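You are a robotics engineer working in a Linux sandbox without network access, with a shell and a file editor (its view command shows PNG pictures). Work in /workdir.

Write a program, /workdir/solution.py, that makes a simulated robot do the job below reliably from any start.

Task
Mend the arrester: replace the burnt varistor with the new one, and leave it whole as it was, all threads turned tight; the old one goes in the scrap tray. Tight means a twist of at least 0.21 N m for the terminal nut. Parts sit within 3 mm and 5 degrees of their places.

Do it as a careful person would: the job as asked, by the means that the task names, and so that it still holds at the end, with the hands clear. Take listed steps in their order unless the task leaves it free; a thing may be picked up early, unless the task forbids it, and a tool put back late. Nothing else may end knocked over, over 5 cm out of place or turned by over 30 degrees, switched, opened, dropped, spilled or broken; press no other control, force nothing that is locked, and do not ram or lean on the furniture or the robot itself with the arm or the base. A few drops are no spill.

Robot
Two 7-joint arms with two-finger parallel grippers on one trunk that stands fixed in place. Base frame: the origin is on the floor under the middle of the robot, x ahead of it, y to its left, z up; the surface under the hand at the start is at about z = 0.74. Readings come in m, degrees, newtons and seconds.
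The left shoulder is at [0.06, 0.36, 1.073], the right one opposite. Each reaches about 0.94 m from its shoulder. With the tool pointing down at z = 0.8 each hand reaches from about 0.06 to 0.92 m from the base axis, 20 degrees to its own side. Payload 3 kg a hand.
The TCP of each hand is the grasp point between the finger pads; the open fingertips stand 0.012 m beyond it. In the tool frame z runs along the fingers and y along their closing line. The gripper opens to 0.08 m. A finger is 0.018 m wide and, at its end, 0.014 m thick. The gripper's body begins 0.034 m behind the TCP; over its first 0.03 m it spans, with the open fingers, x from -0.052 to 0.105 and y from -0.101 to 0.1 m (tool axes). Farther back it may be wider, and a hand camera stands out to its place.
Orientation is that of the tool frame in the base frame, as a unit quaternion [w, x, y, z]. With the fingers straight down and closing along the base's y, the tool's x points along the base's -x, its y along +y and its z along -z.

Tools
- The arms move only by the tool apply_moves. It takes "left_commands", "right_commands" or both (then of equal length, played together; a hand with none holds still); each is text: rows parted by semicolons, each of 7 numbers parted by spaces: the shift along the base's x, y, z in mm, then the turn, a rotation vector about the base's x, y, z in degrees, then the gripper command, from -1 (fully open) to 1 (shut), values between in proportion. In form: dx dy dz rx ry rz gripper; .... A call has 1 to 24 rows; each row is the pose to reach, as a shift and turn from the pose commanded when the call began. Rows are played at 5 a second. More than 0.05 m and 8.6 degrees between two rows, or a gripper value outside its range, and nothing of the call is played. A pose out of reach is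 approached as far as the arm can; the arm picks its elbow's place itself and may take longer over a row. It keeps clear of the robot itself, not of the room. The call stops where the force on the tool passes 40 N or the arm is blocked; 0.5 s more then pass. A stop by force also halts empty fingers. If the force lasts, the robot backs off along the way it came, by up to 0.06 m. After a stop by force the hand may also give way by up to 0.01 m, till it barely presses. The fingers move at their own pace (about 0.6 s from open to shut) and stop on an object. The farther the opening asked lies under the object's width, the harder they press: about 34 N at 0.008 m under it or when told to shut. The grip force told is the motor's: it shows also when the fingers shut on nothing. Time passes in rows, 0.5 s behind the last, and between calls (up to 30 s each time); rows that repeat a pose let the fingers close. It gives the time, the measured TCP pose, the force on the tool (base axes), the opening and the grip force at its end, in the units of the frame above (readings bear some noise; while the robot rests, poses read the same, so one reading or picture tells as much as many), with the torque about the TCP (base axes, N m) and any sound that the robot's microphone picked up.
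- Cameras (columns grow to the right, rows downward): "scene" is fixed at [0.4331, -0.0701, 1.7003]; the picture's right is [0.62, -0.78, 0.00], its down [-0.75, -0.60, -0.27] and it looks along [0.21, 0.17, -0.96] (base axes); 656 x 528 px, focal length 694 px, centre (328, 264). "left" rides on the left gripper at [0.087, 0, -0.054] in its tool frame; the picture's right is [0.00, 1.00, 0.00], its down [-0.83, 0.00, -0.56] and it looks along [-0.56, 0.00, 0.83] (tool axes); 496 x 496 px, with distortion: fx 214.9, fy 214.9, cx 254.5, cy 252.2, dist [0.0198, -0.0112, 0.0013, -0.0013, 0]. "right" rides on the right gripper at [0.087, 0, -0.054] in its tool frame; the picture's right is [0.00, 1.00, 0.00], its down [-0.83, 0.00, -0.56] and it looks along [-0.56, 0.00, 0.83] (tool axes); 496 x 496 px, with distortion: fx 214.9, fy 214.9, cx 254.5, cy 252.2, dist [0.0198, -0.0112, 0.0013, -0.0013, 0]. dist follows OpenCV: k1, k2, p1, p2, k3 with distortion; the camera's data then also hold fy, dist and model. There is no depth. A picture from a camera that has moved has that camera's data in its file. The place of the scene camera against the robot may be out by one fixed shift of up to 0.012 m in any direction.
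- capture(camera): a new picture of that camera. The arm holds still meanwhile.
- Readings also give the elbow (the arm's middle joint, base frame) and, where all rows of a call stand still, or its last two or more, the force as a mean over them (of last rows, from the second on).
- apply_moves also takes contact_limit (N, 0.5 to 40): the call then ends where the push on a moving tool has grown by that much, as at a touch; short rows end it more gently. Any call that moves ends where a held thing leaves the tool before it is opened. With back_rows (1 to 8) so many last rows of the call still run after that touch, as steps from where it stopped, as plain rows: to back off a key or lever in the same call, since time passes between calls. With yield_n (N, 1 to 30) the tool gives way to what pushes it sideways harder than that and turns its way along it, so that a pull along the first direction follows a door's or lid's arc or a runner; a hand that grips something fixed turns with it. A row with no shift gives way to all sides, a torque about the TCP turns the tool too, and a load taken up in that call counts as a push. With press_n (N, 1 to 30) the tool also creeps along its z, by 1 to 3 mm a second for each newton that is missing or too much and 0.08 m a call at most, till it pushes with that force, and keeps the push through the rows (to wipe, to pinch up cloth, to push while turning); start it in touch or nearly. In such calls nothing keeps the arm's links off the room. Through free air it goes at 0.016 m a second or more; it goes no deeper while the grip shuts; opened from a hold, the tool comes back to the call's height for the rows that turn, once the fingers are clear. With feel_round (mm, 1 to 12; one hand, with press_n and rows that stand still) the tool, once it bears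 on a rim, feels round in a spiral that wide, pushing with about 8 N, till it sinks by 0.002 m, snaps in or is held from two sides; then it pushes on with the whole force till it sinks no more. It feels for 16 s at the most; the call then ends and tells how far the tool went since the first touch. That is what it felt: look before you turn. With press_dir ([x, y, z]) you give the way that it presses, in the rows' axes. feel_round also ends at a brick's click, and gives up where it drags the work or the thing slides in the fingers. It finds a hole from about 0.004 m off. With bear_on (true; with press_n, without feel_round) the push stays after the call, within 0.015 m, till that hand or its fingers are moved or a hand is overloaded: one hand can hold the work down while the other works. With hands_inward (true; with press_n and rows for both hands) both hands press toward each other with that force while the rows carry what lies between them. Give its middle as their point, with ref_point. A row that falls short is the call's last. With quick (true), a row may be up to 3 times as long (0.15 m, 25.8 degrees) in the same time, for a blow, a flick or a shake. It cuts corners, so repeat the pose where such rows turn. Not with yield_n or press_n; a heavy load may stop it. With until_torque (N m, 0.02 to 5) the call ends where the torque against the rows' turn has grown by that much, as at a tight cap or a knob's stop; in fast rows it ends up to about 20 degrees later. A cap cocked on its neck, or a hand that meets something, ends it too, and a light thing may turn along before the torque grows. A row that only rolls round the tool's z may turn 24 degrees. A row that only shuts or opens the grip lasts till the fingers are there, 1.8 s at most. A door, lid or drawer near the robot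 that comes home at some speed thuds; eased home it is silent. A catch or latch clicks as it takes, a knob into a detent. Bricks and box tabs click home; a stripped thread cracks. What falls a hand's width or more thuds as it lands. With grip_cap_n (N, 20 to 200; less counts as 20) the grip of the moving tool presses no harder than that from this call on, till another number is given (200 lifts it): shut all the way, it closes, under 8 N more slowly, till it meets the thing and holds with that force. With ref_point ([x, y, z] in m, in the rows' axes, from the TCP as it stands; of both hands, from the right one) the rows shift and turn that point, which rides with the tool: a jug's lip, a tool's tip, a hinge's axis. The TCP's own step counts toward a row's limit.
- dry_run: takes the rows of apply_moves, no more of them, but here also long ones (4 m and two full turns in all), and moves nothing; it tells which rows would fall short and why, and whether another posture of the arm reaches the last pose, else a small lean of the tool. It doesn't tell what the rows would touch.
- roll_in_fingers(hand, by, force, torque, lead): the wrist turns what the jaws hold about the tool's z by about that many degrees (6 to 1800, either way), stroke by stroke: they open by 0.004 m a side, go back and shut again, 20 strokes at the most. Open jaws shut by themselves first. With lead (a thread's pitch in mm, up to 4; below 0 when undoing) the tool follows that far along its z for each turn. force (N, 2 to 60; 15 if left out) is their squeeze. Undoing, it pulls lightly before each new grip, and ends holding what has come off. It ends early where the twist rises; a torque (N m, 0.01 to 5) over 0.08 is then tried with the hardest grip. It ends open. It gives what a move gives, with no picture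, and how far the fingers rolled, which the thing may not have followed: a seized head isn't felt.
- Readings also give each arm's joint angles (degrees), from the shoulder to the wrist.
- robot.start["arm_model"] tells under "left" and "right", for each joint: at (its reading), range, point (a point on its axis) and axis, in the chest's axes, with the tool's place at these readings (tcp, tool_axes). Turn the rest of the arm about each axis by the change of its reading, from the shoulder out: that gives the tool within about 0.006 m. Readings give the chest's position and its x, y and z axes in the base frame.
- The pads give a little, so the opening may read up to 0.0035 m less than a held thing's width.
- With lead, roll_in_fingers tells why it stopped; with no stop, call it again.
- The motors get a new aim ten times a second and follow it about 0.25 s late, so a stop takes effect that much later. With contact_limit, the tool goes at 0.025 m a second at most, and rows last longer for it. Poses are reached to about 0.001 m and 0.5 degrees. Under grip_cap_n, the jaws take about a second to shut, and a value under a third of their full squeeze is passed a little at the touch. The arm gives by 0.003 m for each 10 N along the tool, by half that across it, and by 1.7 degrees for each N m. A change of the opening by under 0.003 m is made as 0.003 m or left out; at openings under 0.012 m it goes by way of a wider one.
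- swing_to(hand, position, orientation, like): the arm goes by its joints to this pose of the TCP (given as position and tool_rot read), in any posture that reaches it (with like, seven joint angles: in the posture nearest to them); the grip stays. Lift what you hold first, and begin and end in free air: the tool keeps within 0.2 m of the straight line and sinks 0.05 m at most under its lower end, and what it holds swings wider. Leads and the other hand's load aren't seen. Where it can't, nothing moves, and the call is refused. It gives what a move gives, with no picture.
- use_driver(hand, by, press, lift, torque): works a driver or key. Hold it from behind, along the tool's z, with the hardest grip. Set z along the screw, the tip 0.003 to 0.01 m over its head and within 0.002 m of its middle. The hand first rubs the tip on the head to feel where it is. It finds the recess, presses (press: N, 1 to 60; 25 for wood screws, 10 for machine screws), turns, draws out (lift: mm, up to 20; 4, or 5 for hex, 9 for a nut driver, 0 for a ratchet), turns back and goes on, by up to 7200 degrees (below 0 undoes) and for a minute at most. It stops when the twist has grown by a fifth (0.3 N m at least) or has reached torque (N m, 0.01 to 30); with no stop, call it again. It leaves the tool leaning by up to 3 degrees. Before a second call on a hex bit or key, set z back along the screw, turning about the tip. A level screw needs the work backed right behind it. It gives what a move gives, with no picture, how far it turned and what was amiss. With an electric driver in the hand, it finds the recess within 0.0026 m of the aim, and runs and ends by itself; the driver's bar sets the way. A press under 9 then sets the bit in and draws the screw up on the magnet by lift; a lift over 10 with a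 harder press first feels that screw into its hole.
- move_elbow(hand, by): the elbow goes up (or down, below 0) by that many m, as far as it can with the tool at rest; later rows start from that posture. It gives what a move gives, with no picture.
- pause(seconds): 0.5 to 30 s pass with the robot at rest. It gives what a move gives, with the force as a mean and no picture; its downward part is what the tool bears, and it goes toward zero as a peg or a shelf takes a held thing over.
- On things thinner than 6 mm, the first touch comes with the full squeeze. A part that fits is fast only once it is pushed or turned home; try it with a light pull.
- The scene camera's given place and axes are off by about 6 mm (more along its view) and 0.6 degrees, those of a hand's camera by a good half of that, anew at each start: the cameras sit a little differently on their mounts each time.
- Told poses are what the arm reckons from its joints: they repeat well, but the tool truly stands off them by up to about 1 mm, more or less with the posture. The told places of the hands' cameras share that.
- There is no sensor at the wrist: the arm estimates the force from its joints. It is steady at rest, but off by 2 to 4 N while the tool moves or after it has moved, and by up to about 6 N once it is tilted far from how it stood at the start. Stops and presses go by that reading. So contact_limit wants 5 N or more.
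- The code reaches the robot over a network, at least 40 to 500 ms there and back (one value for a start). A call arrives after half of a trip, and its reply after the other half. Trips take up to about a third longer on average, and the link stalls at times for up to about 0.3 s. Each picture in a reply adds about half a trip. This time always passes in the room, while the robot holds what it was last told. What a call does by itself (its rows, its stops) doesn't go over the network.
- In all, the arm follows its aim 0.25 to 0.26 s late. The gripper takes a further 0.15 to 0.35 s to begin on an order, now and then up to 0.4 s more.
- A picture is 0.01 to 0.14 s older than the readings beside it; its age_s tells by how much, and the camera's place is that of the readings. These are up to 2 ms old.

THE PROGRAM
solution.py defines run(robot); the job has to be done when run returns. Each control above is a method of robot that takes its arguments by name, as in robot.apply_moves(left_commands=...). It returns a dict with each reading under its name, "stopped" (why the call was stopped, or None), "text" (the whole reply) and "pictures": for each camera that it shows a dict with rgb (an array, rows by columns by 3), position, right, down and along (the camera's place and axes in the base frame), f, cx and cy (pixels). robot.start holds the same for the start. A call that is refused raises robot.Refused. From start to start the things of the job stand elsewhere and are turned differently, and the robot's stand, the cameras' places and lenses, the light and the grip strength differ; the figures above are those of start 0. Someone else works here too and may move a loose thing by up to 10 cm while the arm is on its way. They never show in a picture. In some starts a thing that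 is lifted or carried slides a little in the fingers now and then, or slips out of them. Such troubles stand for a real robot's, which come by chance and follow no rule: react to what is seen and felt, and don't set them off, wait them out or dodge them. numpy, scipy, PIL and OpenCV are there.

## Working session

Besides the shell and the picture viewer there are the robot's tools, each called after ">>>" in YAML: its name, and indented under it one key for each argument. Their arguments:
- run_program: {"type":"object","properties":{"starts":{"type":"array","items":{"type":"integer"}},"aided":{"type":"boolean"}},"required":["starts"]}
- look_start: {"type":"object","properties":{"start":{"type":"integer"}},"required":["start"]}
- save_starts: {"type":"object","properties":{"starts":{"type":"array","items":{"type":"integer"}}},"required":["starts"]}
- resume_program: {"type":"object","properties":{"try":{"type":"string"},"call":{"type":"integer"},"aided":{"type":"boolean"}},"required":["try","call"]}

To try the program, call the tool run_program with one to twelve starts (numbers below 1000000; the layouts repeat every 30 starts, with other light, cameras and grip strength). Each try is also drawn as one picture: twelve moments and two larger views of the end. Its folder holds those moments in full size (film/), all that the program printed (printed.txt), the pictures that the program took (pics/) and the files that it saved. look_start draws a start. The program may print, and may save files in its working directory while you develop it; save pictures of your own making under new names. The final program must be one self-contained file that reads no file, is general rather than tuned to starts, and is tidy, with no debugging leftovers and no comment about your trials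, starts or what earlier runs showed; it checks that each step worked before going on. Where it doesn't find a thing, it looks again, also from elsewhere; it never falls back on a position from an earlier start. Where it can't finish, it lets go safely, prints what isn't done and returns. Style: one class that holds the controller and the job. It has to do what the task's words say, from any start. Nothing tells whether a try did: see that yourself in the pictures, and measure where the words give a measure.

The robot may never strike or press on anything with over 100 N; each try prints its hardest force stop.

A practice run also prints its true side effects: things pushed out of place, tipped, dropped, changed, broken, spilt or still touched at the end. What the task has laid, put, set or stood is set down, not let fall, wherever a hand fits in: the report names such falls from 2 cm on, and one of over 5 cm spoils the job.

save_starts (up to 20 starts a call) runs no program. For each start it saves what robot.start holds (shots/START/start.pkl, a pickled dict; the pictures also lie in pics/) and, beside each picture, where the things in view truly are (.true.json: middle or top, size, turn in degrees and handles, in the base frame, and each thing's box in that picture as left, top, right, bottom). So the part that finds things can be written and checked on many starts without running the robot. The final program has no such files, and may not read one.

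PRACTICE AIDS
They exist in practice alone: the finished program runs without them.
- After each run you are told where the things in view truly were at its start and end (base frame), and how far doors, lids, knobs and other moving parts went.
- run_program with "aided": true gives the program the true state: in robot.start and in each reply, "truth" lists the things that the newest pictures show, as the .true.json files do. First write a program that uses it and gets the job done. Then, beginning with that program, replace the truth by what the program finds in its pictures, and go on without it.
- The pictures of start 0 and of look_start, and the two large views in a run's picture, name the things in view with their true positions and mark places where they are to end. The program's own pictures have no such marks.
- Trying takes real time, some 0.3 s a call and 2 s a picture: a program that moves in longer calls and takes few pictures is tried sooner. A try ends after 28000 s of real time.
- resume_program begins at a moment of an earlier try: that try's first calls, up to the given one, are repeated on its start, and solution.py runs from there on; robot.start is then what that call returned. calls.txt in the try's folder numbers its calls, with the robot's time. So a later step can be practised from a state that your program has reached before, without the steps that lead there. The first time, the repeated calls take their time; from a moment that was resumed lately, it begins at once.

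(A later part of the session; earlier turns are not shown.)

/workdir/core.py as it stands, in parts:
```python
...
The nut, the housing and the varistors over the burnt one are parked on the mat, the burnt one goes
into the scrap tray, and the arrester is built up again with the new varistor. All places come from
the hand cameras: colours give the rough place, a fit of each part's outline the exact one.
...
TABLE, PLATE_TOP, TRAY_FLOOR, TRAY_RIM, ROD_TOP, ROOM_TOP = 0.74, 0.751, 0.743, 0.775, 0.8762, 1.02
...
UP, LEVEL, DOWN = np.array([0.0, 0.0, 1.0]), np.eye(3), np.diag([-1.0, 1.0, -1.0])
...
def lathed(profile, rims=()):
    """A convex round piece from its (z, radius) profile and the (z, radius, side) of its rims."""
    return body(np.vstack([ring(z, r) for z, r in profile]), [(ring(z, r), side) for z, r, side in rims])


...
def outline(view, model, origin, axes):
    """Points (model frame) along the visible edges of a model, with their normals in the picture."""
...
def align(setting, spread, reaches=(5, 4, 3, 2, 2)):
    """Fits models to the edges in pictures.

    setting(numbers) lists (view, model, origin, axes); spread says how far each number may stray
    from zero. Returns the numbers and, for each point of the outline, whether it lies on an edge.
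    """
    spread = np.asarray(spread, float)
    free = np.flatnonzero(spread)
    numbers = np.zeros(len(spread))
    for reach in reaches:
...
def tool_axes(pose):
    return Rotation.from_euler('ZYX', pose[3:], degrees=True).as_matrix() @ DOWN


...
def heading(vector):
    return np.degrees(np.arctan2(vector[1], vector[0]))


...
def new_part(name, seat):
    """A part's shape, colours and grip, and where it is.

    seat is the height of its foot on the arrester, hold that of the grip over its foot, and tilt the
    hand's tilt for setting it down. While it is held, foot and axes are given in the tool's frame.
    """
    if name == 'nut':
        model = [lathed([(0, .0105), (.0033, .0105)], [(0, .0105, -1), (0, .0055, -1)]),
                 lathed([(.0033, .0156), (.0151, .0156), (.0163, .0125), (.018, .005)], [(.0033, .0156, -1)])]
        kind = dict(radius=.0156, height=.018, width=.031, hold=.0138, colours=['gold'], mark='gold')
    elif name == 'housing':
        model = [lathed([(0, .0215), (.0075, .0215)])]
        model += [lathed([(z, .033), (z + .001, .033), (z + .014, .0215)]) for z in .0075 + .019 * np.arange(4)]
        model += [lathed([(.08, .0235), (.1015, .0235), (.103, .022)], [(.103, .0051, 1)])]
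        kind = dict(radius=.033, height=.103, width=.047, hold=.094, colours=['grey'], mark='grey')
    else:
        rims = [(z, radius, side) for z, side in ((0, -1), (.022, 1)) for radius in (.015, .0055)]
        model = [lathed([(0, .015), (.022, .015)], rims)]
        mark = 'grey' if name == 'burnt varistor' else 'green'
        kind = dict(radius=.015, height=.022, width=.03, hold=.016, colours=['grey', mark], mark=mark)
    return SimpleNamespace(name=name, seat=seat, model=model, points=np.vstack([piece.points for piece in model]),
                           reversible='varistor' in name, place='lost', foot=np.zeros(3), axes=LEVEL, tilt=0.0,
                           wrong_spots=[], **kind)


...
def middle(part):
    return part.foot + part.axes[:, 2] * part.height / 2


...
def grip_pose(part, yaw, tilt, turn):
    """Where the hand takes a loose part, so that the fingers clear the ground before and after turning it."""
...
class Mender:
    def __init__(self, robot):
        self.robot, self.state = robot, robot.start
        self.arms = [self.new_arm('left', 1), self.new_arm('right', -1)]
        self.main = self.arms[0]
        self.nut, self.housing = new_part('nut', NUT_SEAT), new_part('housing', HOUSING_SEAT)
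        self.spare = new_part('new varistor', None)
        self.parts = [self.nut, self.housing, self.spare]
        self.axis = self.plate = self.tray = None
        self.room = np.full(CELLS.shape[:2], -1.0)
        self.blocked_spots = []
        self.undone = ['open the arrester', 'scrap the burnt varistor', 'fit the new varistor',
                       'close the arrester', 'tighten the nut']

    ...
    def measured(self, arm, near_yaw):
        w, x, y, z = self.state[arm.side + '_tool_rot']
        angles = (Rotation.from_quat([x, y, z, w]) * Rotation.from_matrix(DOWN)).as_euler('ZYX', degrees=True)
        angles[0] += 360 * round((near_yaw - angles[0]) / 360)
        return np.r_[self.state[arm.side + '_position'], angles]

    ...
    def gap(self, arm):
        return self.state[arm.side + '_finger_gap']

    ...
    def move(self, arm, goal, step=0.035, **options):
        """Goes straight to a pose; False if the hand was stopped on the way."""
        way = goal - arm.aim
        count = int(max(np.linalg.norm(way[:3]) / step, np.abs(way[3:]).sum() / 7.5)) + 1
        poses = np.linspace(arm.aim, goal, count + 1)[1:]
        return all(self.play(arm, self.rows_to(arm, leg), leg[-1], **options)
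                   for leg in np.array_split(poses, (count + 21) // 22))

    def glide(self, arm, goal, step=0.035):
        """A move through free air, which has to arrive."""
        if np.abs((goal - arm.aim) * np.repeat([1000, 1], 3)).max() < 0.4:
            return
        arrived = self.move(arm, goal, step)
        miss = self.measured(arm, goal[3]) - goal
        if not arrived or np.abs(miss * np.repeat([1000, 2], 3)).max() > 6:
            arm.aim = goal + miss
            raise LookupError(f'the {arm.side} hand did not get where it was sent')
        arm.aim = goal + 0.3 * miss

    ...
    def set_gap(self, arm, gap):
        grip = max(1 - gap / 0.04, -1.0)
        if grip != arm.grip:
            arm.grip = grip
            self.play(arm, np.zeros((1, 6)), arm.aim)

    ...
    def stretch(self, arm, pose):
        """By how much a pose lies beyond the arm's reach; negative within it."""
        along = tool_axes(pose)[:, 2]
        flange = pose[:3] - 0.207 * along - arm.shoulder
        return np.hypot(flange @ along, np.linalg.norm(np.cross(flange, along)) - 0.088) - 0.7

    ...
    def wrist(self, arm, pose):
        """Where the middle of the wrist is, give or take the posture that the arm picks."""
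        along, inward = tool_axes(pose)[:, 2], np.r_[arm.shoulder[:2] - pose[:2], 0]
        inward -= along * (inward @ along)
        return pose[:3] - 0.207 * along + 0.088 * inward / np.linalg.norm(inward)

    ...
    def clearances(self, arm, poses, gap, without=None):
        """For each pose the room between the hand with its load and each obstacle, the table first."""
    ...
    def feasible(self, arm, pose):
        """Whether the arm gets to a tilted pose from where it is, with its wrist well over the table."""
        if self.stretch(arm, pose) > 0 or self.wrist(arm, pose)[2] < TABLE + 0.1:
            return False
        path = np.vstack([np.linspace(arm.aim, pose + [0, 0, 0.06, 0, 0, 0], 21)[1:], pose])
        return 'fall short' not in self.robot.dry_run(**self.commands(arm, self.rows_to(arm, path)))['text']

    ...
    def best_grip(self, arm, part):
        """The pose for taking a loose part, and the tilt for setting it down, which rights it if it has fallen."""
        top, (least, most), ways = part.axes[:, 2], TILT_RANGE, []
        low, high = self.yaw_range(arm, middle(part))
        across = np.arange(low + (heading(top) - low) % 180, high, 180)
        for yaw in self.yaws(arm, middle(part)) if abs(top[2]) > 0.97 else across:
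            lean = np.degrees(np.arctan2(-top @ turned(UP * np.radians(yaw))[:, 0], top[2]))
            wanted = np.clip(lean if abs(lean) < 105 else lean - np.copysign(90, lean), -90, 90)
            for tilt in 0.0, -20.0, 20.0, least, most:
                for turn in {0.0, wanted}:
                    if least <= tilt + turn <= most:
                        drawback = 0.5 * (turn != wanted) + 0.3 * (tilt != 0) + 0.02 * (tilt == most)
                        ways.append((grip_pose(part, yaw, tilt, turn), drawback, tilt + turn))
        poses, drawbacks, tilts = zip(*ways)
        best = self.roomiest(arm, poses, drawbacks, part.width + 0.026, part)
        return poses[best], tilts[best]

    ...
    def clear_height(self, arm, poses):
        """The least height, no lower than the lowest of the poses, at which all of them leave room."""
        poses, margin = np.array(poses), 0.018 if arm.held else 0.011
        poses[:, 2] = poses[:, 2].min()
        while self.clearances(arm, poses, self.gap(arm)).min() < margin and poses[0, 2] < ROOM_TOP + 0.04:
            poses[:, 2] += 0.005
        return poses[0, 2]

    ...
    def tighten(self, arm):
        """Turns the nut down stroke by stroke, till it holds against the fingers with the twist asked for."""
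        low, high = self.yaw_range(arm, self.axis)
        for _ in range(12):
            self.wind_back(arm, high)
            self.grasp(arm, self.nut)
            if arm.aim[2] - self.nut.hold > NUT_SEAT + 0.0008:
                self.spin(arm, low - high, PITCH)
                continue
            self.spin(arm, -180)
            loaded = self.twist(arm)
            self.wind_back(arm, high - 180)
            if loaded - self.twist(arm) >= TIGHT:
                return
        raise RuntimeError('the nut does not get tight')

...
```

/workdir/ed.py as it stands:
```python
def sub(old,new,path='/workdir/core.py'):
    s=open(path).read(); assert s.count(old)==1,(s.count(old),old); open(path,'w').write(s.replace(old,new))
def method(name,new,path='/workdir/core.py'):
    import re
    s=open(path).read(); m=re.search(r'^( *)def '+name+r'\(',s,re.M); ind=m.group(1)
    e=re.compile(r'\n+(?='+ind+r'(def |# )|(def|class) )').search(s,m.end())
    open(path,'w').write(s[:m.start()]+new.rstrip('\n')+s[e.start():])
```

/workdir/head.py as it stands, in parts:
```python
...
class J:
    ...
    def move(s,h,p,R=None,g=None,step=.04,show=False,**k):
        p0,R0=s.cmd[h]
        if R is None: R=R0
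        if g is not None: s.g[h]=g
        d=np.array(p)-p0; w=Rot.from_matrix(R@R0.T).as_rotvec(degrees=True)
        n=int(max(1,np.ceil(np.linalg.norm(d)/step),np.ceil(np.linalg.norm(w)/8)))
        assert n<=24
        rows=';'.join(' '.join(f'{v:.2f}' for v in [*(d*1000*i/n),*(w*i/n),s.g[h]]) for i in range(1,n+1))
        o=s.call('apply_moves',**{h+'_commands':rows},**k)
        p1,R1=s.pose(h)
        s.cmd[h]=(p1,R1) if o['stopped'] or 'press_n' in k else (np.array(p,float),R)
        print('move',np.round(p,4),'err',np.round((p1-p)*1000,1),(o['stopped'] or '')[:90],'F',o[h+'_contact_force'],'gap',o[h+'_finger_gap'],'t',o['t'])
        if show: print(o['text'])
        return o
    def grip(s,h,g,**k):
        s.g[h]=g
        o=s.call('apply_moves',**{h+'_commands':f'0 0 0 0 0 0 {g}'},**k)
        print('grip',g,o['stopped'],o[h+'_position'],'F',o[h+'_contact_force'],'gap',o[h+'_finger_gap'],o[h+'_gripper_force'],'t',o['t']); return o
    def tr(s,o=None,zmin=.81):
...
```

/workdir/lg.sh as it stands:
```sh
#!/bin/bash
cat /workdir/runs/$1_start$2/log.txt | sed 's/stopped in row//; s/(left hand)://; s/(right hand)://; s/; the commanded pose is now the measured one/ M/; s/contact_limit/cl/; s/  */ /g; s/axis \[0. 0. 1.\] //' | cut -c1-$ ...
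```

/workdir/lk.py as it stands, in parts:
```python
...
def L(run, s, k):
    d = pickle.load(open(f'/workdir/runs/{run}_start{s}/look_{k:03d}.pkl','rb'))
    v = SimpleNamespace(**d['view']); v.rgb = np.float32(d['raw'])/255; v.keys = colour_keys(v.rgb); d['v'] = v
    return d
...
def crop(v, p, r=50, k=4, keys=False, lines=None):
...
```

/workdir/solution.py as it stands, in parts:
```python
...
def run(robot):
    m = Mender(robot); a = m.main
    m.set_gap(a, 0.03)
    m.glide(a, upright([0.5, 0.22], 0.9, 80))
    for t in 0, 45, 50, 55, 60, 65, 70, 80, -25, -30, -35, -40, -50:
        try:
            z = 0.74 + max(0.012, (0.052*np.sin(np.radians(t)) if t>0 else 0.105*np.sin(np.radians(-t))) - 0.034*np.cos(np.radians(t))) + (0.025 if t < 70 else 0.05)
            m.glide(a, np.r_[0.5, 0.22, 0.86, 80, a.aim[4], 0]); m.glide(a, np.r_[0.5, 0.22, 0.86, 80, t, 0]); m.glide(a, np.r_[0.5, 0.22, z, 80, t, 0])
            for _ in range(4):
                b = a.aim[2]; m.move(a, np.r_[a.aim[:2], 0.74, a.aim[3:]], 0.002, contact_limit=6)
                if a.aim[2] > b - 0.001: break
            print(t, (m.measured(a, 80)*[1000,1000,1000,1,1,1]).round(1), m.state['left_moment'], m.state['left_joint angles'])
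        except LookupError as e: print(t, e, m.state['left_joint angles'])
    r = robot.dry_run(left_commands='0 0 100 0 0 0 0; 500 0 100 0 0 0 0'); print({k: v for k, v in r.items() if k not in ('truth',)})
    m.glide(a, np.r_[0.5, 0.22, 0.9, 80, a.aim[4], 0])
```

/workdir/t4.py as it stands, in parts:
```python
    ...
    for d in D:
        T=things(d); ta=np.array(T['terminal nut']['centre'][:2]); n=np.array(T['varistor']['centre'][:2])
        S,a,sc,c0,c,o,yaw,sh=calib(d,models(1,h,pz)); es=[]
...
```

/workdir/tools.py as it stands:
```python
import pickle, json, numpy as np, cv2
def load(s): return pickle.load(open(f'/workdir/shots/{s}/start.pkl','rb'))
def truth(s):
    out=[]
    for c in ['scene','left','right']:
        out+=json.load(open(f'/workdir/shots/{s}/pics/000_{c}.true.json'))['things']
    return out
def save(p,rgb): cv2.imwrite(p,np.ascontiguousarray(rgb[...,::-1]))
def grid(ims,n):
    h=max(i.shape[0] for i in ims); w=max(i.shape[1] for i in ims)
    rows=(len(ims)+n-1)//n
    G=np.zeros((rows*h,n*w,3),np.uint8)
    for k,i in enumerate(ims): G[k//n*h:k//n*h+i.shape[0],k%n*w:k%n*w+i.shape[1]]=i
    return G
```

```bash
cd /workdir && cat > /tmp/e.py <<'EOF'
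from ed import *
sub("NUT_SEAT + 0.0008:","NUT_SEAT + 0.0002:")
sub("wanted = np.clip(lean if abs(lean) < 105 else lean - np.copysign(90, lean), -90, 90)","wanted = np.clip(lean if abs(lean) < 105 else lean - np.copysign(90, lean), -90, 90) * (abs(lean) > 8)")
EOF
python /tmp/e.py; cat > dev.py <<'EOF'


import pickle, traceback, time
np.set_printoptions(precision=2, suppress=True, linewidth=200)
DROPS, CHANCE, WHICH = 0, 0.0, ''
_print = print
def print(*a):
    with open('log.txt', 'a') as f: _print(*a, file=f)
    if a and isinstance(a[0], str) and a[0].startswith(('Giving', 'The arr', 'While', '!')): _print(*a)
_match = match; FITS = []
def match(*a, **k):
    f = _match(*a, **k); FITS.append(f); return f
MM = np.array([1000,1000,1000,1,1,1])
class Spy:
    def __init__(s, r): s.r = r; s.start = r.start; s.Refused = r.Refused; s.n = 0
    def apply_moves(s, **k): s.n += 1; return s.r.apply_moves(**k)
    def dry_run(s, **k): s.n += 1; s.dry = s.r.dry_run(**k); return s.dry
    def capture(s, **k): s.n += 1; s.shot = s.r.capture(**k); return s.shot
class Dev(Mender):
    def __init__(s, r):
        s.k = 0; s.truth = []; s.drops = 0; super().__init__(Spy(r)); s.rng = np.random.default_rng(int(time.time()*1000) % 100000); s.rel = None
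    def say(s, *a): print(f'[{s.robot.n} {s.state["t"]:.0f}s]', *a)
    def play(s, arm, rows, goal, **o):
        try: return super().play(arm, rows, goal, **o)
        finally:
            st = s.state
            if st['stopped'] or 'press_n' in o: s.say('  play', o, (s.measured(arm, goal[3])*MM).round(1), 'F', st[arm.side+'_contact_force'], 'gap', s.gap(arm), (st['stopped'] or '')[:200].replace('the force on the tool changed by as much as was asked','touch').replace("the commanded pose now lies on the row's line, as far along as the tool got",'line'))
            s.trace(arm)
            snd = [l for l in st['text'].split('\n') if any(w in l for w in ('sound', 'thud', 'click', 'crack', 'hear'))]
            if snd: s.say('  SOUND', snd)
    def trace(s, arm):
        T = [t for t in s.state.get('truth') or [] if 'centre' in t]; p = s.measured(arm, 0); A = tool_axes(p)
        if not arm.held: s.rel = None; return
        key = arm.held.name.split()[-1]; c = [t for t in T if key in t['name'] and 'dome' not in t['name'] and np.linalg.norm(np.array(t['centre'])-p[:3]) < (.06 if key == 'housing' else .025) and ('burnt' in t['name']) == ('burnt' in arm.held.name)]
        if c:
            t = min(c, key=lambda t: np.linalg.norm(np.array(t['centre'])-p[:3])); rel = (np.array(t['centre'])-p[:3])@A*1000
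            if s.rel is not None and np.abs(rel-s.rel).max() > 3: s.say('  SLID', arm.held.name, s.rel.round(1), '->', rel.round(1), 'tilt', t['tilt'], 'at', (p*MM).round(0)); s.rel = rel
            if s.rel is None: s.rel = rel
    def glide(s, arm, goal, *a):
        try: super().glide(arm, goal, *a)
        except LookupError as e:
            if 'did not get' in str(e): s.say('  GLIDE', (goal*MM).round(1), 'miss', ((s.measured(arm, goal[3])-goal)*MM).round(1), s.state[arm.side+'_joint angles'])
            raise
    def travel(s, arm, goal):
        part = arm.held
        if part and s.drops < DROPS and WHICH in part.name and part.tilt == 0 and s.rng.random() < CHANCE and np.linalg.norm(goal[:2]-arm.aim[:2]) > .05:
            s.drops += 1; far = max(goal, arm.aim, key=lambda p: np.linalg.norm(p[:2]-s.axis)); u = s.rng.uniform(0, .4)
            xy = far[:2]*(1-u) + s.axis*u; t = s.rng.choice([-1, 1])*s.rng.uniform(25, 40)
            pose = np.r_[xy, .8, arm.aim[3], t, 0]; pose[2] = s.clear_height(arm, [pose]); super().travel(arm, pose)
            s.say('DROP', part.name, (pose*MM).round(0)); s.set_gap(arm, .08); s.play(arm, np.zeros((2, 6)), arm.aim); s.move(arm, arm.aim+[0,0,.06,0,0,0]); s.set_gap(arm, 0)
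        super().travel(arm, goal)
    def look(s, arm):
        v = super().look(arm); s.truth = s.robot.shot.get('truth', []); s.k += 1
        d = {k: x for k, x in vars(v).items() if k not in ('rgb', 'keys')}
        pickle.dump(dict(view=d, raw=s.robot.shot['pictures'][arm.side]['rgb'], truth=s.truth, pose=s.measured(arm, arm.aim[3]), gap=s.gap(arm), side=arm.side, n=s.robot.n,
                         me={k: x for k, x in vars(s).items() if k in ('parts', 'axis', 'plate', 'tray', 'arms', 'blocked_spots')}, room=np.float16(s.room)), open(f'look_{s.k:03d}.pkl', 'wb'))
        return v
    def true(s, part, c):
        key = part.name.split()[-1]
        T = [t for t in s.truth if 'centre' in t and key in t['name'] and 'dome' not in t['name'] and ('burnt' in t['name']) == ('burnt' in part.name)]
        if not T: return 'no truth'
        t = min(T, key=lambda t: np.linalg.norm(np.array(t['centre'])-c))
        return f"err {((c-t['centre'])*1000).round(1)} tilt {t.get('tilt')} yaw {t['yaw']:.0f}"
    def lean(s, axes): return f'{np.degrees(np.arccos(np.clip(axes[2,2],-1,1))):.0f}/{heading(axes[:,2]):.0f}'
    def examine(s, arm, part, *a):
        FITS.clear()
        try: return super().examine(arm, part, *a)
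        finally:
            best = sorted(FITS, key=lambda f: -f.merit); other = [f for f in best if abs(f.axes[:,2] @ best[0].axes[:,2] if part.reversible else (1+f.axes[:,2] @ best[0].axes[:,2])/2) < .9][:1]
            s.say(f'examine#{s.k}', arm.side, part.name, (middle(part)*1000).round(1), [(s.lean(f.axes), round(float(f.score), 2), round(f.merit)) for f in best[:1]+other], s.true(part, middle(part)))
    def measure(s, view, part):
        FITS.clear(); ok = super().measure(view, part)
        s.say(f'measure#{s.k}', part.name, ok, (middle(part)*1000).round(1), s.lean(part.axes), 'score', round(max(f.score for f in FITS), 2), s.true(part, middle(part))); return ok
    def height_on_rod(s, part):
        FITS.clear(); h = super().height_on_rod(part)
        s.say(f'on rod#{s.k}', part.name, None if h is None else round(h*1000, 1), 'score', round(max(f.score for f in FITS), 2), s.true(part, np.r_[s.axis, part.seat+part.height/2])); return h
    def sighting(s, views, part, *a, **k):
        r = super().sighting(views, part, *a, **k)
        if len(views) > 1 or part.place == 'tray': s.say(f'sighting#{s.k}', part.name, r[0].round(3), round(r[1], 2), s.true(part, np.r_[r[0], .75]))
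        return r
    def sight_tray(s, views):
        ok = super().sight_tray(views); T = [t for t in s.truth if t['name'] == 'scrap tray' and 'centre' in t]
        if not ok or not T or np.linalg.norm(s.tray.centre-T[0]['centre'][:2]) > .008: s.say(f'tray#{s.k}', ok, ok and s.tray.centre.round(3).tolist(), T and T[0]['centre'])
        return ok
    def best_grip(s, arm, part):
        pose, tilt = super().best_grip(arm, part)
        s.say('grip', (pose*MM).round(0), 'then', round(tilt), 'room', (s.clearances(arm, [pose], part.width+.026, part)[0, 1:].min()*1000).round(0)); return pose, tilt
    def resting_pose(s, arm, xy):
        pose = super().resting_pose(arm, xy)
        s.say('rest at', (pose*MM).round(0), 'room', (s.clearances(arm, [pose], arm.held.width+.014)[0, 1:].min()*1000).round(0)); return pose
    def grasp(s, arm, part):
        try: super().grasp(arm, part)
        finally:
            if not (part is s.nut and arm.aim[2] > .87): s.say('grasp', arm.side, part.name, (arm.aim*MM).round(1), 'gap', s.gap(arm), 'N', s.state[arm.side+'_gripper_force'])
    def twist(s, arm):
        t = super().twist(arm); s.say('twist', round(t, 3), s.true(s.nut, np.r_[s.axis, .876]) if not s.truth else [x['yaw'] for x in s.state.get('truth', []) if x['name'] == 'terminal nut']); return t
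    def start_thread(s, arm):
        s.say('start thread', [x['yaw'] for x in s.state.get('truth', []) if x['name'] == 'terminal nut']); return super().start_thread(arm)
    def carry(s, part, goal):
        s.say('== carry', part.name, part.place, '->', goal); return super().carry(part, goal)
def run(robot):
    try: Dev(robot).run()
    except Exception: print('!' + traceback.format_exc()[-900:])
EOF
cat > mk.sh <<'EOF'
#!/bin/bash
# mk.sh final | dev [drops chance which]
cd /workdir; if [ "$1" = final ]; then cp core.py solution.py; else cat core.py dev.py | sed "s/^DROPS, CHANCE, WHICH = .*/DROPS, CHANCE, WHICH = ${2:-0}, ${3:-0}, '$4'/" > solution.py; fi; python -c "import solution"
EOF
./mk.sh dev 3 0.4
```

```text
(no output)
```

>>> run_program:
  starts: [15,16,17,18]
  aided: true

```text
start 15: the program ran to its end; ended at 834 s after 491 calls; force stops 0; side effects: none; picture: runs/020_start15/film.png
truly, at the start (base frame, m): varistor middle [0.557, 0.109, 0.751], turned 43.0 degrees; arrester housing middle [0.65, 0.08, 0.815], turned -90.0 degrees; terminal nut middle [0.65, 0.08, 0.876], turned -90.0 degrees; scrap tray top [0.595, -0.098, 0.743], turned -124.0 degrees; tail resistor middle [0.655, -0.32, 0.787], turned -75.0 degrees; scrap tray middle [0.595, -0.098, 0.757], turned -124.0 degrees; blue capacitor middle [0.74, -0.32, 0.787], turned -102.0 degrees; connecting cup middle [0.57, -0.32, 0.757], turned -98.0 degrees; spark guard middle [0.67, 0.515, 0.824], turned -90.0 degrees; dome nut middle [0.53, 0.48, 0.752], turned -90.0 degrees
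truly, at the end (base frame, m): varistor middle [0.65, 0.08, 0.783], turned -90.0 degrees; varistor middle [0.65, 0.08, 0.805], turned -90.0 degrees; varistor middle [0.65, 0.08, 0.827], turned 44.0 degrees; varistor middle [0.651, 0.08, 0.849], turned -120.0 degrees; arrester housing middle [0.775, 0.171, 0.791], turned -110.0 degrees; terminal nut middle [0.61, 0.21, 0.749], turned -19.0 degrees; burnt varistor middle [0.644, -0.095, 0.758], turned -100.0 degrees; scrap tray top [0.601, -0.101, 0.743], turned -128.0 degrees; dome nut middle [0.53, 0.48, 0.752], turned -90.0 degrees; spark guard middle [0.67, 0.515, 0.824], turned -90.0 degrees; dome nut middle [0.53, 0.555, 0.752], turned -90.0 degrees; connecting cup middle [0.57, -0.48, 0.757], turned -90.0 degrees; connecting cup middle [0.57, -0.4, 0.757], turned -70.0 degrees; connecting cup middle [0.57, -0.32, 0.757], turned -98.0 degrees; tail resistor middle [0.655, -0.32, 0.787], turned -75.0 degrees
Giving up: the housing does not get to the arrester. Not done: close the arrester, tighten the nut.

start 16: the program ran to its end; ended at 588 s after 439 calls; force stops 0; side effects: none; picture: runs/020_start16/film.png
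truly, at the start (base frame, m): varistor middle [0.411, 0.021, 0.751], turned -23.0 degrees; arrester housing middle [0.45, 0.13, 0.815], turned -90.0 degrees; terminal nut middle [0.45, 0.13, 0.876], turned -90.0 degrees; scrap tray top [0.502, -0.042, 0.743], turned -94.0 degrees; blue capacitor middle [0.54, -0.27, 0.787], turned -102.0 degrees; leaflet middle [0.704, 0.262, 0.873], turned -98.0 degrees; spark guard middle [0.47, 0.565, 0.824], turned -90.0 degrees; tail resistor middle [0.455, -0.27, 0.787], turned -75.0 degrees; support insulator middle [0.54, -0.35, 0.787], turned -82.0 degrees; scrap tray middle [0.502, -0.042, 0.757], turned -94.0 degrees; dome nut middle [0.33, 0.53, 0.752], turned -90.0 degrees; connecting cup middle [0.455, -0.35, 0.757], turned -105.0 degrees; connecting cup middle [0.37, -0.27, 0.757], turned -98.0 degrees; yellow capacitor middle [0.54, -0.43, 0.787], turned -95.0 degrees
truly, at the end (base frame, m): varistor middle [0.411, 0.021, 0.751], turned -23.0 degrees; arrester housing middle [0.45, 0.129, 0.815], turned -90.0 degrees; terminal nut middle [0.442, 0.274, 0.756], turned -39.0 degrees; scrap tray top [0.502, -0.047, 0.743], turned -96.0 degrees; spark guard middle [0.47, 0.565, 0.824], turned -90.0 degrees; yellow capacitor middle [0.54, -0.43, 0.787], turned -95.0 degrees; connecting cup middle [0.37, -0.43, 0.757], turned -90.0 degrees; connecting cup middle [0.455, -0.43, 0.757], turned -80.0 degrees; support insulator middle [0.54, -0.35, 0.787], turned -82.0 degrees; dome nut middle [0.33, 0.53, 0.752], turned -90.0 degrees; connecting cup middle [0.37, -0.35, 0.757], turned -70.0 degrees; connecting cup middle [0.455, -0.35, 0.757], turned -105.0 degrees; tail resistor middle [0.455, -0.27, 0.787], turned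 -75.0 degrees; dome nut middle [0.33, 0.605, 0.752], turned -90.0 degrees; blue capacitor middle [0.54, -0.27, 0.787], turned -102.0 degrees; connecting cup middle [0.37, -0.27, 0.757], turned -98.0 degrees
Giving up: the nut does not get to the table. Not done: open the arrester, scrap the burnt varistor, fit the new varistor, close the arrester, tighten the nut.

start 17: the program ran to its end; ended at 834 s after 514 calls; force stops 1, the hardest at 40 N; side effects: none; picture: runs/020_start17/film.png
truly, at the start (base frame, m): varistor middle [0.561, 0.141, 0.751], turned 104.0 degrees; arrester housing middle [0.55, 0.03, 0.815], turned -90.0 degrees; terminal nut middle [0.55, 0.03, 0.876], turned -90.0 degrees; scrap tray top [0.562, -0.127, 0.743], turned -115.0 degrees; leaflet middle [0.82, -0.07, 0.873], turned -110.0 degrees; spark guard middle [0.57, 0.465, 0.824], turned -90.0 degrees; blue capacitor middle [0.64, -0.37, 0.787], turned -102.0 degrees; tail resistor middle [0.555, -0.37, 0.787], turned -75.0 degrees; scrap tray middle [0.562, -0.127, 0.757], turned -115.0 degrees; dome nut middle [0.43, 0.43, 0.752], turned -90.0 degrees; support insulator middle [0.64, -0.45, 0.787], turned -82.0 degrees; dome nut middle [0.43, 0.505, 0.752], turned -90.0 degrees; connecting cup middle [0.47, -0.37, 0.757], turned -98.0 degrees
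truly, at the end (base frame, m): varistor middle [0.561, 0.141, 0.751], turned 104.0 degrees; arrester housing middle [0.55, 0.03, 0.815], turned -90.0 degrees; terminal nut middle [0.487, 0.152, 0.756], turned 56.0 degrees; scrap tray top [0.562, -0.127, 0.743], turned -115.0 degrees; spark guard middle [0.57, 0.465, 0.824], turned -90.0 degrees; dome nut middle [0.43, 0.43, 0.752], turned -90.0 degrees; dome nut middle [0.43, 0.505, 0.752], turned -90.0 degrees; connecting cup middle [0.47, -0.45, 0.757], turned -70.0 degrees; tail resistor middle [0.555, -0.37, 0.787], turned -75.0 degrees; connecting cup middle [0.47, -0.37, 0.757], turned -98.0 degrees; connecting cup middle [0.47, -0.53, 0.757], turned -90.0 degrees; connecting cup middle [0.555, -0.45, 0.757], turned -105.0 degrees; connecting cup middle [0.555, -0.53, 0.757], turned -80.0 degrees; support insulator middle [0.64, -0.45, 0.787], turned -82.0 degrees; blue capacitor middle [0.64, -0.37, 0.787], turned -102.0 degrees; yellow capacitor middle [0.64, -0.53, 0.787], turned -95.0 degrees
Giving up: the nut does not get to the table. Not done: open the arrester, scrap the burnt varistor, fit the new varistor, close the arrester, tighten the nut.

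start 18: the program ran to its end; ended at 295 s after 168 calls; force stops 0; side effects: none; picture: runs/020_start18/film.png
truly, at the start (base frame, m): varistor middle [0.555, 0.153, 0.751], turned 146.0 degrees; arrester housing middle [0.6, 0.03, 0.815], turned -90.0 degrees; terminal nut middle [0.6, 0.03, 0.876], turned -90.0 degrees; scrap tray top [0.499, -0.14, 0.743], turned -91.0 degrees; scrap tray middle [0.499, -0.14, 0.757], turned -91.0 degrees; spark guard middle [0.62, 0.465, 0.824], turned -90.0 degrees; tail resistor middle [0.605, -0.37, 0.787], turned -75.0 degrees; connecting cup middle [0.52, -0.37, 0.757], turned -98.0 degrees; blue capacitor middle [0.69, -0.37, 0.787], turned -102.0 degrees; leaflet middle [0.816, -0.049, 0.873], turned -88.0 degrees; dome nut middle [0.48, 0.43, 0.752], turned -90.0 degrees
truly, at the end (base frame, m): varistor middle [0.555, 0.153, 0.751], turned 146.0 degrees; arrester housing middle [0.6, 0.03, 0.815], turned -90.0 degrees; terminal nut middle [0.526, 0.068, 0.749], turned -43.0 degrees; scrap tray top [0.499, -0.14, 0.743], turned -91.0 degrees; spark guard middle [0.62, 0.465, 0.824], turned -90.0 degrees; dome nut middle [0.48, 0.43, 0.752], turned -90.0 degrees; dome nut middle [0.48, 0.505, 0.752], turned -90.0 degrees; connecting cup middle [0.52, -0.45, 0.757], turned -70.0 degrees; connecting cup middle [0.52, -0.37, 0.757], turned -98.0 degrees; connecting cup middle [0.52, -0.53, 0.757], turned -90.0 degrees; tail resistor middle [0.605, -0.37, 0.787], turned -75.0 degrees; connecting cup middle [0.605, -0.45, 0.757], turned -105.0 degrees; connecting cup middle [0.605, -0.53, 0.757], turned -80.0 degrees; support insulator middle [0.69, -0.45, 0.787], turned -82.0 degrees
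Giving up: the nut is nowhere to be seen. Not done: open the arrester, scrap the burnt varistor, fit the new varistor, close the arrester, tighten the nut.
```

```bash
cd /workdir && for s in 16 17 18; do echo "--- $s"; ./lg.sh 020 $s 175 | grep -v "play {.cl" | awk '/examine/&&!e{print;e=1} /DROP/{d=1} d' | head -24; done
```

```text
--- 16
[18 20s] examine#7 left nut [450.1 129.9 876. ] [('0/0', 0.75, 522)] err [ 0.1 -0.1 0. ] tilt 0 yaw -90
--- 17
[18 23s] examine#7 left nut [550. 30. 876.] [('0/0', 0.86, 698)] err [0. 0. 0.] tilt 0 yaw -90
[70 134s] DROP nut [487. 138. 880. 61. -31. 0.]
[71 135s] SOUND ['heard: thud']
Trying again: the nut slipped out of the fingers.
[81 151s] sighting#10 nut [0.6 0.33] 0.95 err [1.5 2.5 1. ] tilt 180 yaw -48
[93 168s] examine#14 left nut [594.2 329.1 749.4] [('178/68', 0.73, 166), ('24/85', 0.55, 17)] err [-0.8 0.1 0.4] tilt 180 yaw -48
[93 168s] == carry nut astray -> table
[95 173s] grip [594. 329. 759. -88. 55. 0.] then 55 room 18.0
[99 179s] measure#15 nut True [594.9 328.8 749.4] 178/68 score 0.72 err [-0.1 -0.2 0.4] tilt 180 yaw -48
[103 185s] measure#16 nut True [594.9 328.9 749.4] 178/68 score 0.51 err [-0.1 -0.1 0.4] tilt 180 yaw -48
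[105 189s] grasp left nut [595. 328.9 759.3 -88. 55. 0. ] gap 0.0307 N 32.8
[107 190s] rest at [480. 150. 759. 32. 55. 0.] room 2.0
[129 229s] examine#20 left nut [480. 149.8 748.7] [('179/-143', 0.6, 117), ('1/167', 0.77, 76)] err [ 0. 0.8 -0.3] tilt 180 yaw 72
[129 229s] == carry nut astray -> table
[130 234s] grip [ 480. 150. 753. -202. 0. 0.] then 0 room 23.0
[132 235s] measure#21 nut True [479.7 149.8 748.7] 179/-143 score 0.74 err [-0.3 0.8 -0.3] tilt 180 yaw 72
[136 241s] measure#22 nut True [479.9 149.7 748.7] 179/-143 score 0.57 err [-0.1 0.7 -0.3] tilt 180 yaw 72
[137 244s] grasp left nut [ 479.6 149.7 753.5 -201.6 -0.1 -0. ] gap 0.0313 N 32.8
[138 245s] rest at [ 480. 150. 754. -202. 0. 0.] room 21.0
[158 273s] examine#26 left nut [480.4 150.2 748.9] [('178/-92', 0.66, 163), ('1/-146', 0.8, 84)] err [ 0.4 1.2 -0.1] tilt 180 yaw 73
[158 273s] == carry nut astray -> table
[159 277s] grip [ 480. 150. 754. -202. 0. 0.] then 0 room 22.0
[161 279s] measure#27 nut True [480.3 149.7 748.9] 178/-92 score 0.67 err [ 0.3 0.7 -0.1] tilt 180 yaw 73
[165 285s] measure#28 nut True [480. 149.7 748.9] 178/-92 score 0.62 err [ 0. 0.7 -0.1] tilt 180 yaw 73
--- 18
[18 23s] examine#7 left nut [599.9 29.7 876. ] [('0/0', 0.82, 643)] err [-0.1 -0.3 0. ] tilt 0 yaw -90
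[70 136s] DROP nut [493. -3. 805. 64. -31. 0.]
Trying again: the nut slipped out of the fingers.
[81 153s] sighting#10 nut [0.53 0.07] 0.98 err [2.8 0.8 1. ] tilt 180 yaw -43
[92 168s] examine#14 left nut [528.8 68.8 749. ] [('22/-79', 0.34, -20), ('76/38', 0.33, -27)] err [2.8 0.8 0. ] tilt 180 yaw -43
Trying again: the nut was not where it seemed to be.
[99 182s] sighting#17 nut [0.53 0.07] 0.69 err [3.7 0.5 1. ] tilt 180 yaw -43
[110 197s] examine#21 left nut [529.7 68.5 749. ] [('25/-22', 0.33, -23), ('76/61', 0.3, -36)] err [3.7 0.5 0. ] tilt 180 yaw -43
Trying again: the nut was not where it seemed to be.
[118 212s] sighting#24 nut [0.53 0.07] 0.48 err [3.1 1.1 1. ] tilt 180 yaw -43
[129 226s] examine#28 left nut [529.1 69.1 749. ] [('25/-46', 0.36, -17), ('76/42', 0.33, -28)] err [3.1 1.1 0. ] tilt 180 yaw -43
Trying again: the nut was not where it seemed to be.
[136 240s] sighting#31 nut [0.53 0.07] 0.33 err [3.7 1.7 1. ] tilt 180 yaw -43
[147 255s] examine#35 left nut [529.7 69.7 749. ] [('23/-82', 0.37, -16), ('75/65', 0.35, -23)] err [3.7 1.7 0. ] tilt 180 yaw -43
Trying again: the nut was not where it seemed to be.
[155 270s] sighting#38 nut [0.53 0.07] 0.24 err [3.2 0.9 1. ] tilt 180 yaw -43
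[161 280s] sighting#41 nut [0.53 0.07] 0.23 err [ 4.3 -1. 1. ] tilt 180 yaw -43
[167 289s] sighting#44 nut [0.53 0.07] 0.24 err [2.2 1.5 1. ] tilt 180 yaw -43
Giving up: the nut is nowhere to be seen. Not done: open the arrester, scrap the burnt varistor, fit the new varistor, close the arrester, tighten the nut.
```

```bash
cd /workdir && ./lg.sh 020 16 175 | grep -v "play {.cl" | sed -n 2,30p; python - <<'EOF'
from lk import *
ims=[]
for k in 11,12,13,14:
    d=L('020',18,k); p=np.array([.526,.068,.749]); ims+= [crop(d['v'],p,50,3)]
for k in 11,12,13,14:
    d=L('020',18,k); ims+= [crop(d['v'],p,50,3,True)]
save('v/a.png',grid(ims,4))
EOF
```

```text
[18 20s] examine#7 left nut [450.1 129.9 876. ] [('0/0', 0.75, 522)] err [ 0.1 -0.1 0. ] tilt 0 yaw -90
[18 20s] sighting#7 new varistor [0.41 0.02] 0.99 err [ 1.5 -1. -1. ] tilt 0 yaw -23
[18 20s] == carry nut arrester -> table
[67 114s] rest at [440. 270. 754. 54. 0. 0.] room 33.0
[69 116s] play {} [443.4 216.2 912.6 58.4 0.2 -0.1] F [1.2, -0.7, -1.3] gap 0.0 4 the held thing left the tool M
[69 116s] SOUND ['heard: thud']
Trying again: the nut slipped out of the fingers.
[76 126s] tray#10 True [0.503, -0.041] []
[76 126s] sighting#10 nut [0.54 0.08] 1.0 no truth
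[87 136s] examine#14 left nut [541.1 78.7 748.9] [('179/121', 0.65, 140), ('1/108', 0.76, 63)] no truth
[87 136s] == carry nut astray -> table
[89 140s] grip [541. 79. 754. 15. 0. 0.] then 0 room -1.0
[94 147s] measure#15 nut True [540.3 78.5 748.9] 179/121 score 0.59 no truth
[98 152s] measure#16 nut False [540.3 78.5 748.9] 179/121 score 0.47 no truth
Trying again: the nut is not where it was.
[106 163s] tray#19 True [0.502, -0.047] []
[106 163s] sighting#19 nut [0.54 0.08] 1.0 no truth
[117 174s] examine#23 left nut [541.2 78.8 748.7] [('178/-18', 0.64, 132), ('4/152', 0.7, 50)] no truth
[117 174s] == carry nut astray -> table
[118 178s] grip [541. 79. 753. 15. 0. 0.] then 0 room 6.0
[123 185s] measure#24 nut True [540.3 78.5 748.7] 178/-18 score 0.6 no truth
[127 190s] measure#25 nut False [540.3 78.5 748.7] 178/-18 score 0.49 no truth
Trying again: the nut is not where it was.
[135 201s] tray#28 True [0.502, -0.047] []
[135 201s] sighting#28 nut [0.54 0.08] 1.0 no truth
[146 212s] examine#32 left nut [541. 78.6 748.8] [('180/-8', 0.63, 129), ('3/160', 0.72, 54)] no truth
[146 212s] == carry nut astray -> table
[147 216s] grip [541. 79. 754. 15. 0. 0.] then 0 room 6.0
[152 223s] measure#33 nut True [540.2 79.2 748.8] 180/-8 score 0.58 no truth
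```

View /workdir/v/a.png

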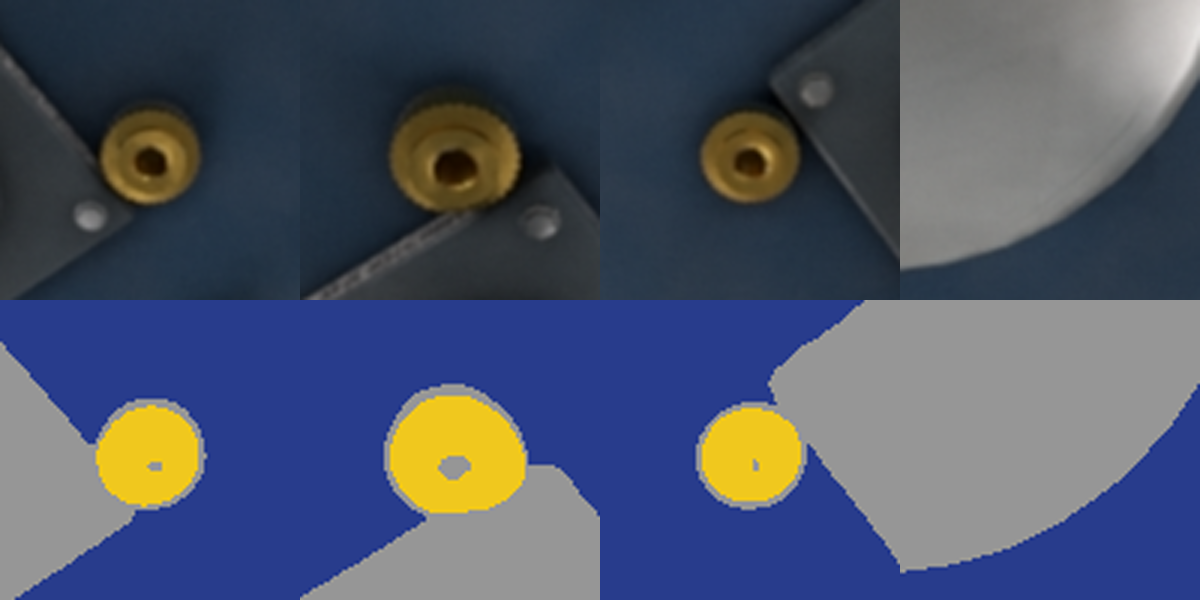

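```bash
cd /workdir && ./lg.sh 020 17 175 | grep -v "play {.cl" | grep -A8 -m3 -E 'grip .* -35' | head -30;  ./lg.sh 020 17 175 | grep 'limit at 40' ; python - <<'EOF'
from lk import *
np.set_printoptions(precision=0,suppress=True,linewidth=200)
d=L('020',17,20); m=me(d); arm=m.main; p=m.nut; p.axes=DOWN; p.foot=np.array([.48,.15,.758]); p.place='astray'
for yaw in -200,-160,-120,-80,-40,0,40:
    for t,turn in (-35,90),(55,-90):
        pose=grip_pose(p,yaw,t,turn); print(yaw,t,(m.clearances(arm,[pose],.057,p)[0]*1000), round(m.stretch(arm,pose),2), round(m.wrist(arm,pose)[2]-TABLE,3))
ims=[]
for run,s,k in ('020',17,21),('020',17,22),('020',16,16),('020',17,16):
    d=L(run,s,k); m=me(d); p=m.nut; f=match([d['v']],p,p.foot,p.axes,[.004,.004]); pts,_=outline(d['v'],p.model,f.foot,f.axes); print(f.score)
    ims.append(crop(d['v'],middle(p),45,4,lines=(pts@f.axes.T+f.foot)[::2]))
save('v/a.png',grid(ims,4))
EOF
```

```text
[326 534s] grip [478. 154. 759. -72. -35. 0.] then 55 room 24.0
[331 542s] measure#63 nut True [478.6 150. 748.9] 180/161 score 0.56 no truth
[334 546s] measure#64 nut True [478.4 151.2 748.9] 180/161 score 0.78 no truth
[336 550s] grasp left nut [477.4 154.4 758.9 -71.5 -35. 0. ] gap 0.031 N 32.9
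[338 551s] rest at [480. 150. 759. 38. 55. 0.] room 4.0
[360 590s] examine#68 left nut [474.4 141.2 756.1] [('89/-142', 0.76, 112), ('87/39', 0.66, 80)] err [-0.6 0.2 0.1] tilt 90 yaw 128
[360 590s] == carry nut astray -> table
[361 595s] grip [ 471. 138. 756. -142. 0. 0.] then 0 room 0.0
[365 599s] measure#69 nut True [474.1 141.3 756.1] 89/-142 score 0.75 err [-0.9 0.3 0.1] tilt 90 yaw 128
[196 334s] play {'cl': 7} [ 479.3 150.6 754.4 -201.7 0.2 -0. ] F [-0.3, 0.7, -0.8] gap 0.031 8 the force on the tool passed its limit at 40 N (the readings are from after the 
-200 -35 [  2. 134. 742.  30.  13.  23.  -4.  -5.  -0.  60.] -0.17 0.239
-200 55 [  2. -93. 742.  74.  89.  99.  72.  54.  20. 120.] -0.35 0.067
-160 -35 [  2. 108. 742.   7.  20.  30.   3.  -2.  15.  83.] -0.21 0.22
-160 55 [  2. -85. 742.  28.  38.  48.  21.  50.  11.  76.] -0.35 0.104
-120 -35 [  2.  72. 742.  41.  56.  66.  39.   9.  34. 141.] -0.27 0.191
-120 55 [  2. -23. 742.  -2.   4.  14. -13.  25.   1.  52.] -0.26 0.136
-80 -35 [  2.  54. 742.  88. 103. 113.  86.  17.  48. 140.] -0.34 0.163
-80 55 [  2.  68. 742.   7. -14.  -4. -31.   7.  -4.  46.] -0.16 0.166
-40 -35 [  2. -19. 742.  89. 104. 114.  87.  42.  31. 131.] -0.36 0.14
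-40 55 [  2. 119. 742.   7. -14.  -4. -31.   5.  -4.  67.] -0.1 0.204
0 -35 [  2. -38. 742.  42.  57.  67.  40.  61.  20.  94.] -0.36 0.146
0 55 [  2. 112. 742.  -1.   3.  13. -14.  -9.   1.  74.] -0.11 0.192
40 -35 [  2.  -8. 742.   7.  20.  30.   3.  36.   9.  67.] -0.32 0.172
40 55 [  2.  33. 742.  27.  37.  47.  20.  -1.  14. 125.] -0.19 0.155
0.7417840375586855
0.5702479338842975
0.46484375
0.5107692307692308
```

View /workdir/v/a.png

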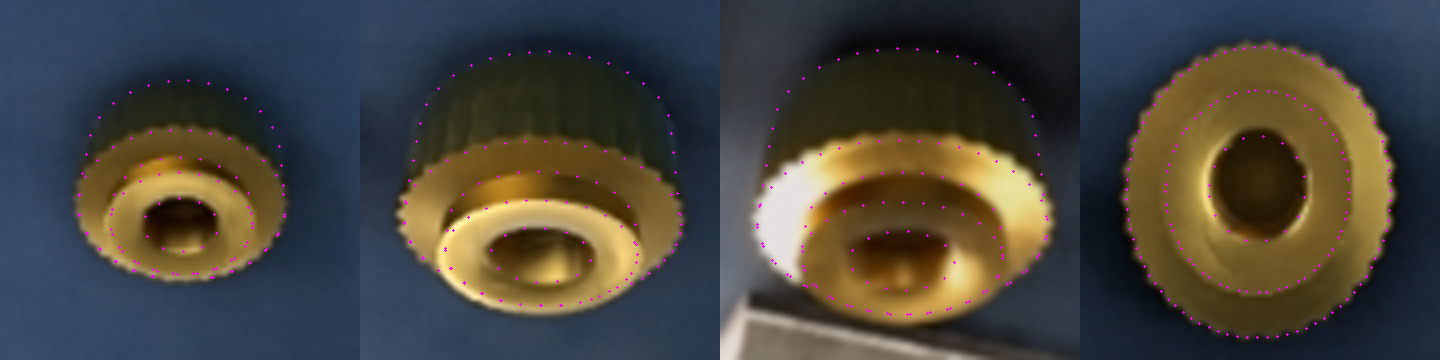

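```bash
cd /workdir && cat > /tmp/e.py <<'EOF'
from ed import *
sub("[lathed([(0, .0105), (.0033, .0105)], [(0, .0105, -1), (0, .0055, -1)]),","[lathed([(0, .011), (.0033, .011)], [(0, .011, -1), (0, .0055, -1)]),")
sub('''def run(robot):
    try: Dev''','''def revive(robot, run, k):
    d = pickle.load(open(f'/workdir/runs/{run}/look_{k:03d}.pkl', 'rb')); s = object.__new__(Dev); vars(s).update(d['me'])
    s.robot = Spy(robot); s.state = robot.start; s.room = np.float32(d['room']); s.nut, s.housing, s.spare = s.parts[:3]; s.main = s.arms[0]
    s.k = 0; s.truth = []; s.drops = 0; s.rng = np.random.default_rng(1); s.rel = None; s.undone = []
    if 'mat' not in vars(s): s.mat = s.room
    return s
def run(robot):
    try: Dev''','/workdir/dev.py')
EOF
python /tmp/e.py; cat > exp.py <<'EOF'
def run(robot):
    m = revive(robot, '020_start17', 20); a = m.main; p = m.nut; p.axes=DOWN; p.foot=np.array([.48,.15,.758]); p.place='astray'
    _print(a.aim, m.state['left_joint angles'])
    for yaw in -200,-160,-120,-80,-40,0,40:
        for t,turn in (-35,90),(55,-90):
            pose=grip_pose(p,yaw,t,turn); m.robot.dry={'text':'-'}; _print(yaw, t, m.feasible(a, pose), m.robot.dry['text'][:230])
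EOF
cat core.py dev.py exp.py > solution.py; python -c "
import pickle; print(pickle.load(open('runs/020_start17/look_020.pkl','rb'))['n'])"; sed -n 125,130p runs/020_start17/calls.txt
```

```text
129
125 225.3 s apply_moves
126 225.6 s capture
127 227.7 s apply_moves
128 229.2 s apply_moves
129 229.5 s capture
130 234.1 s apply_moves
```

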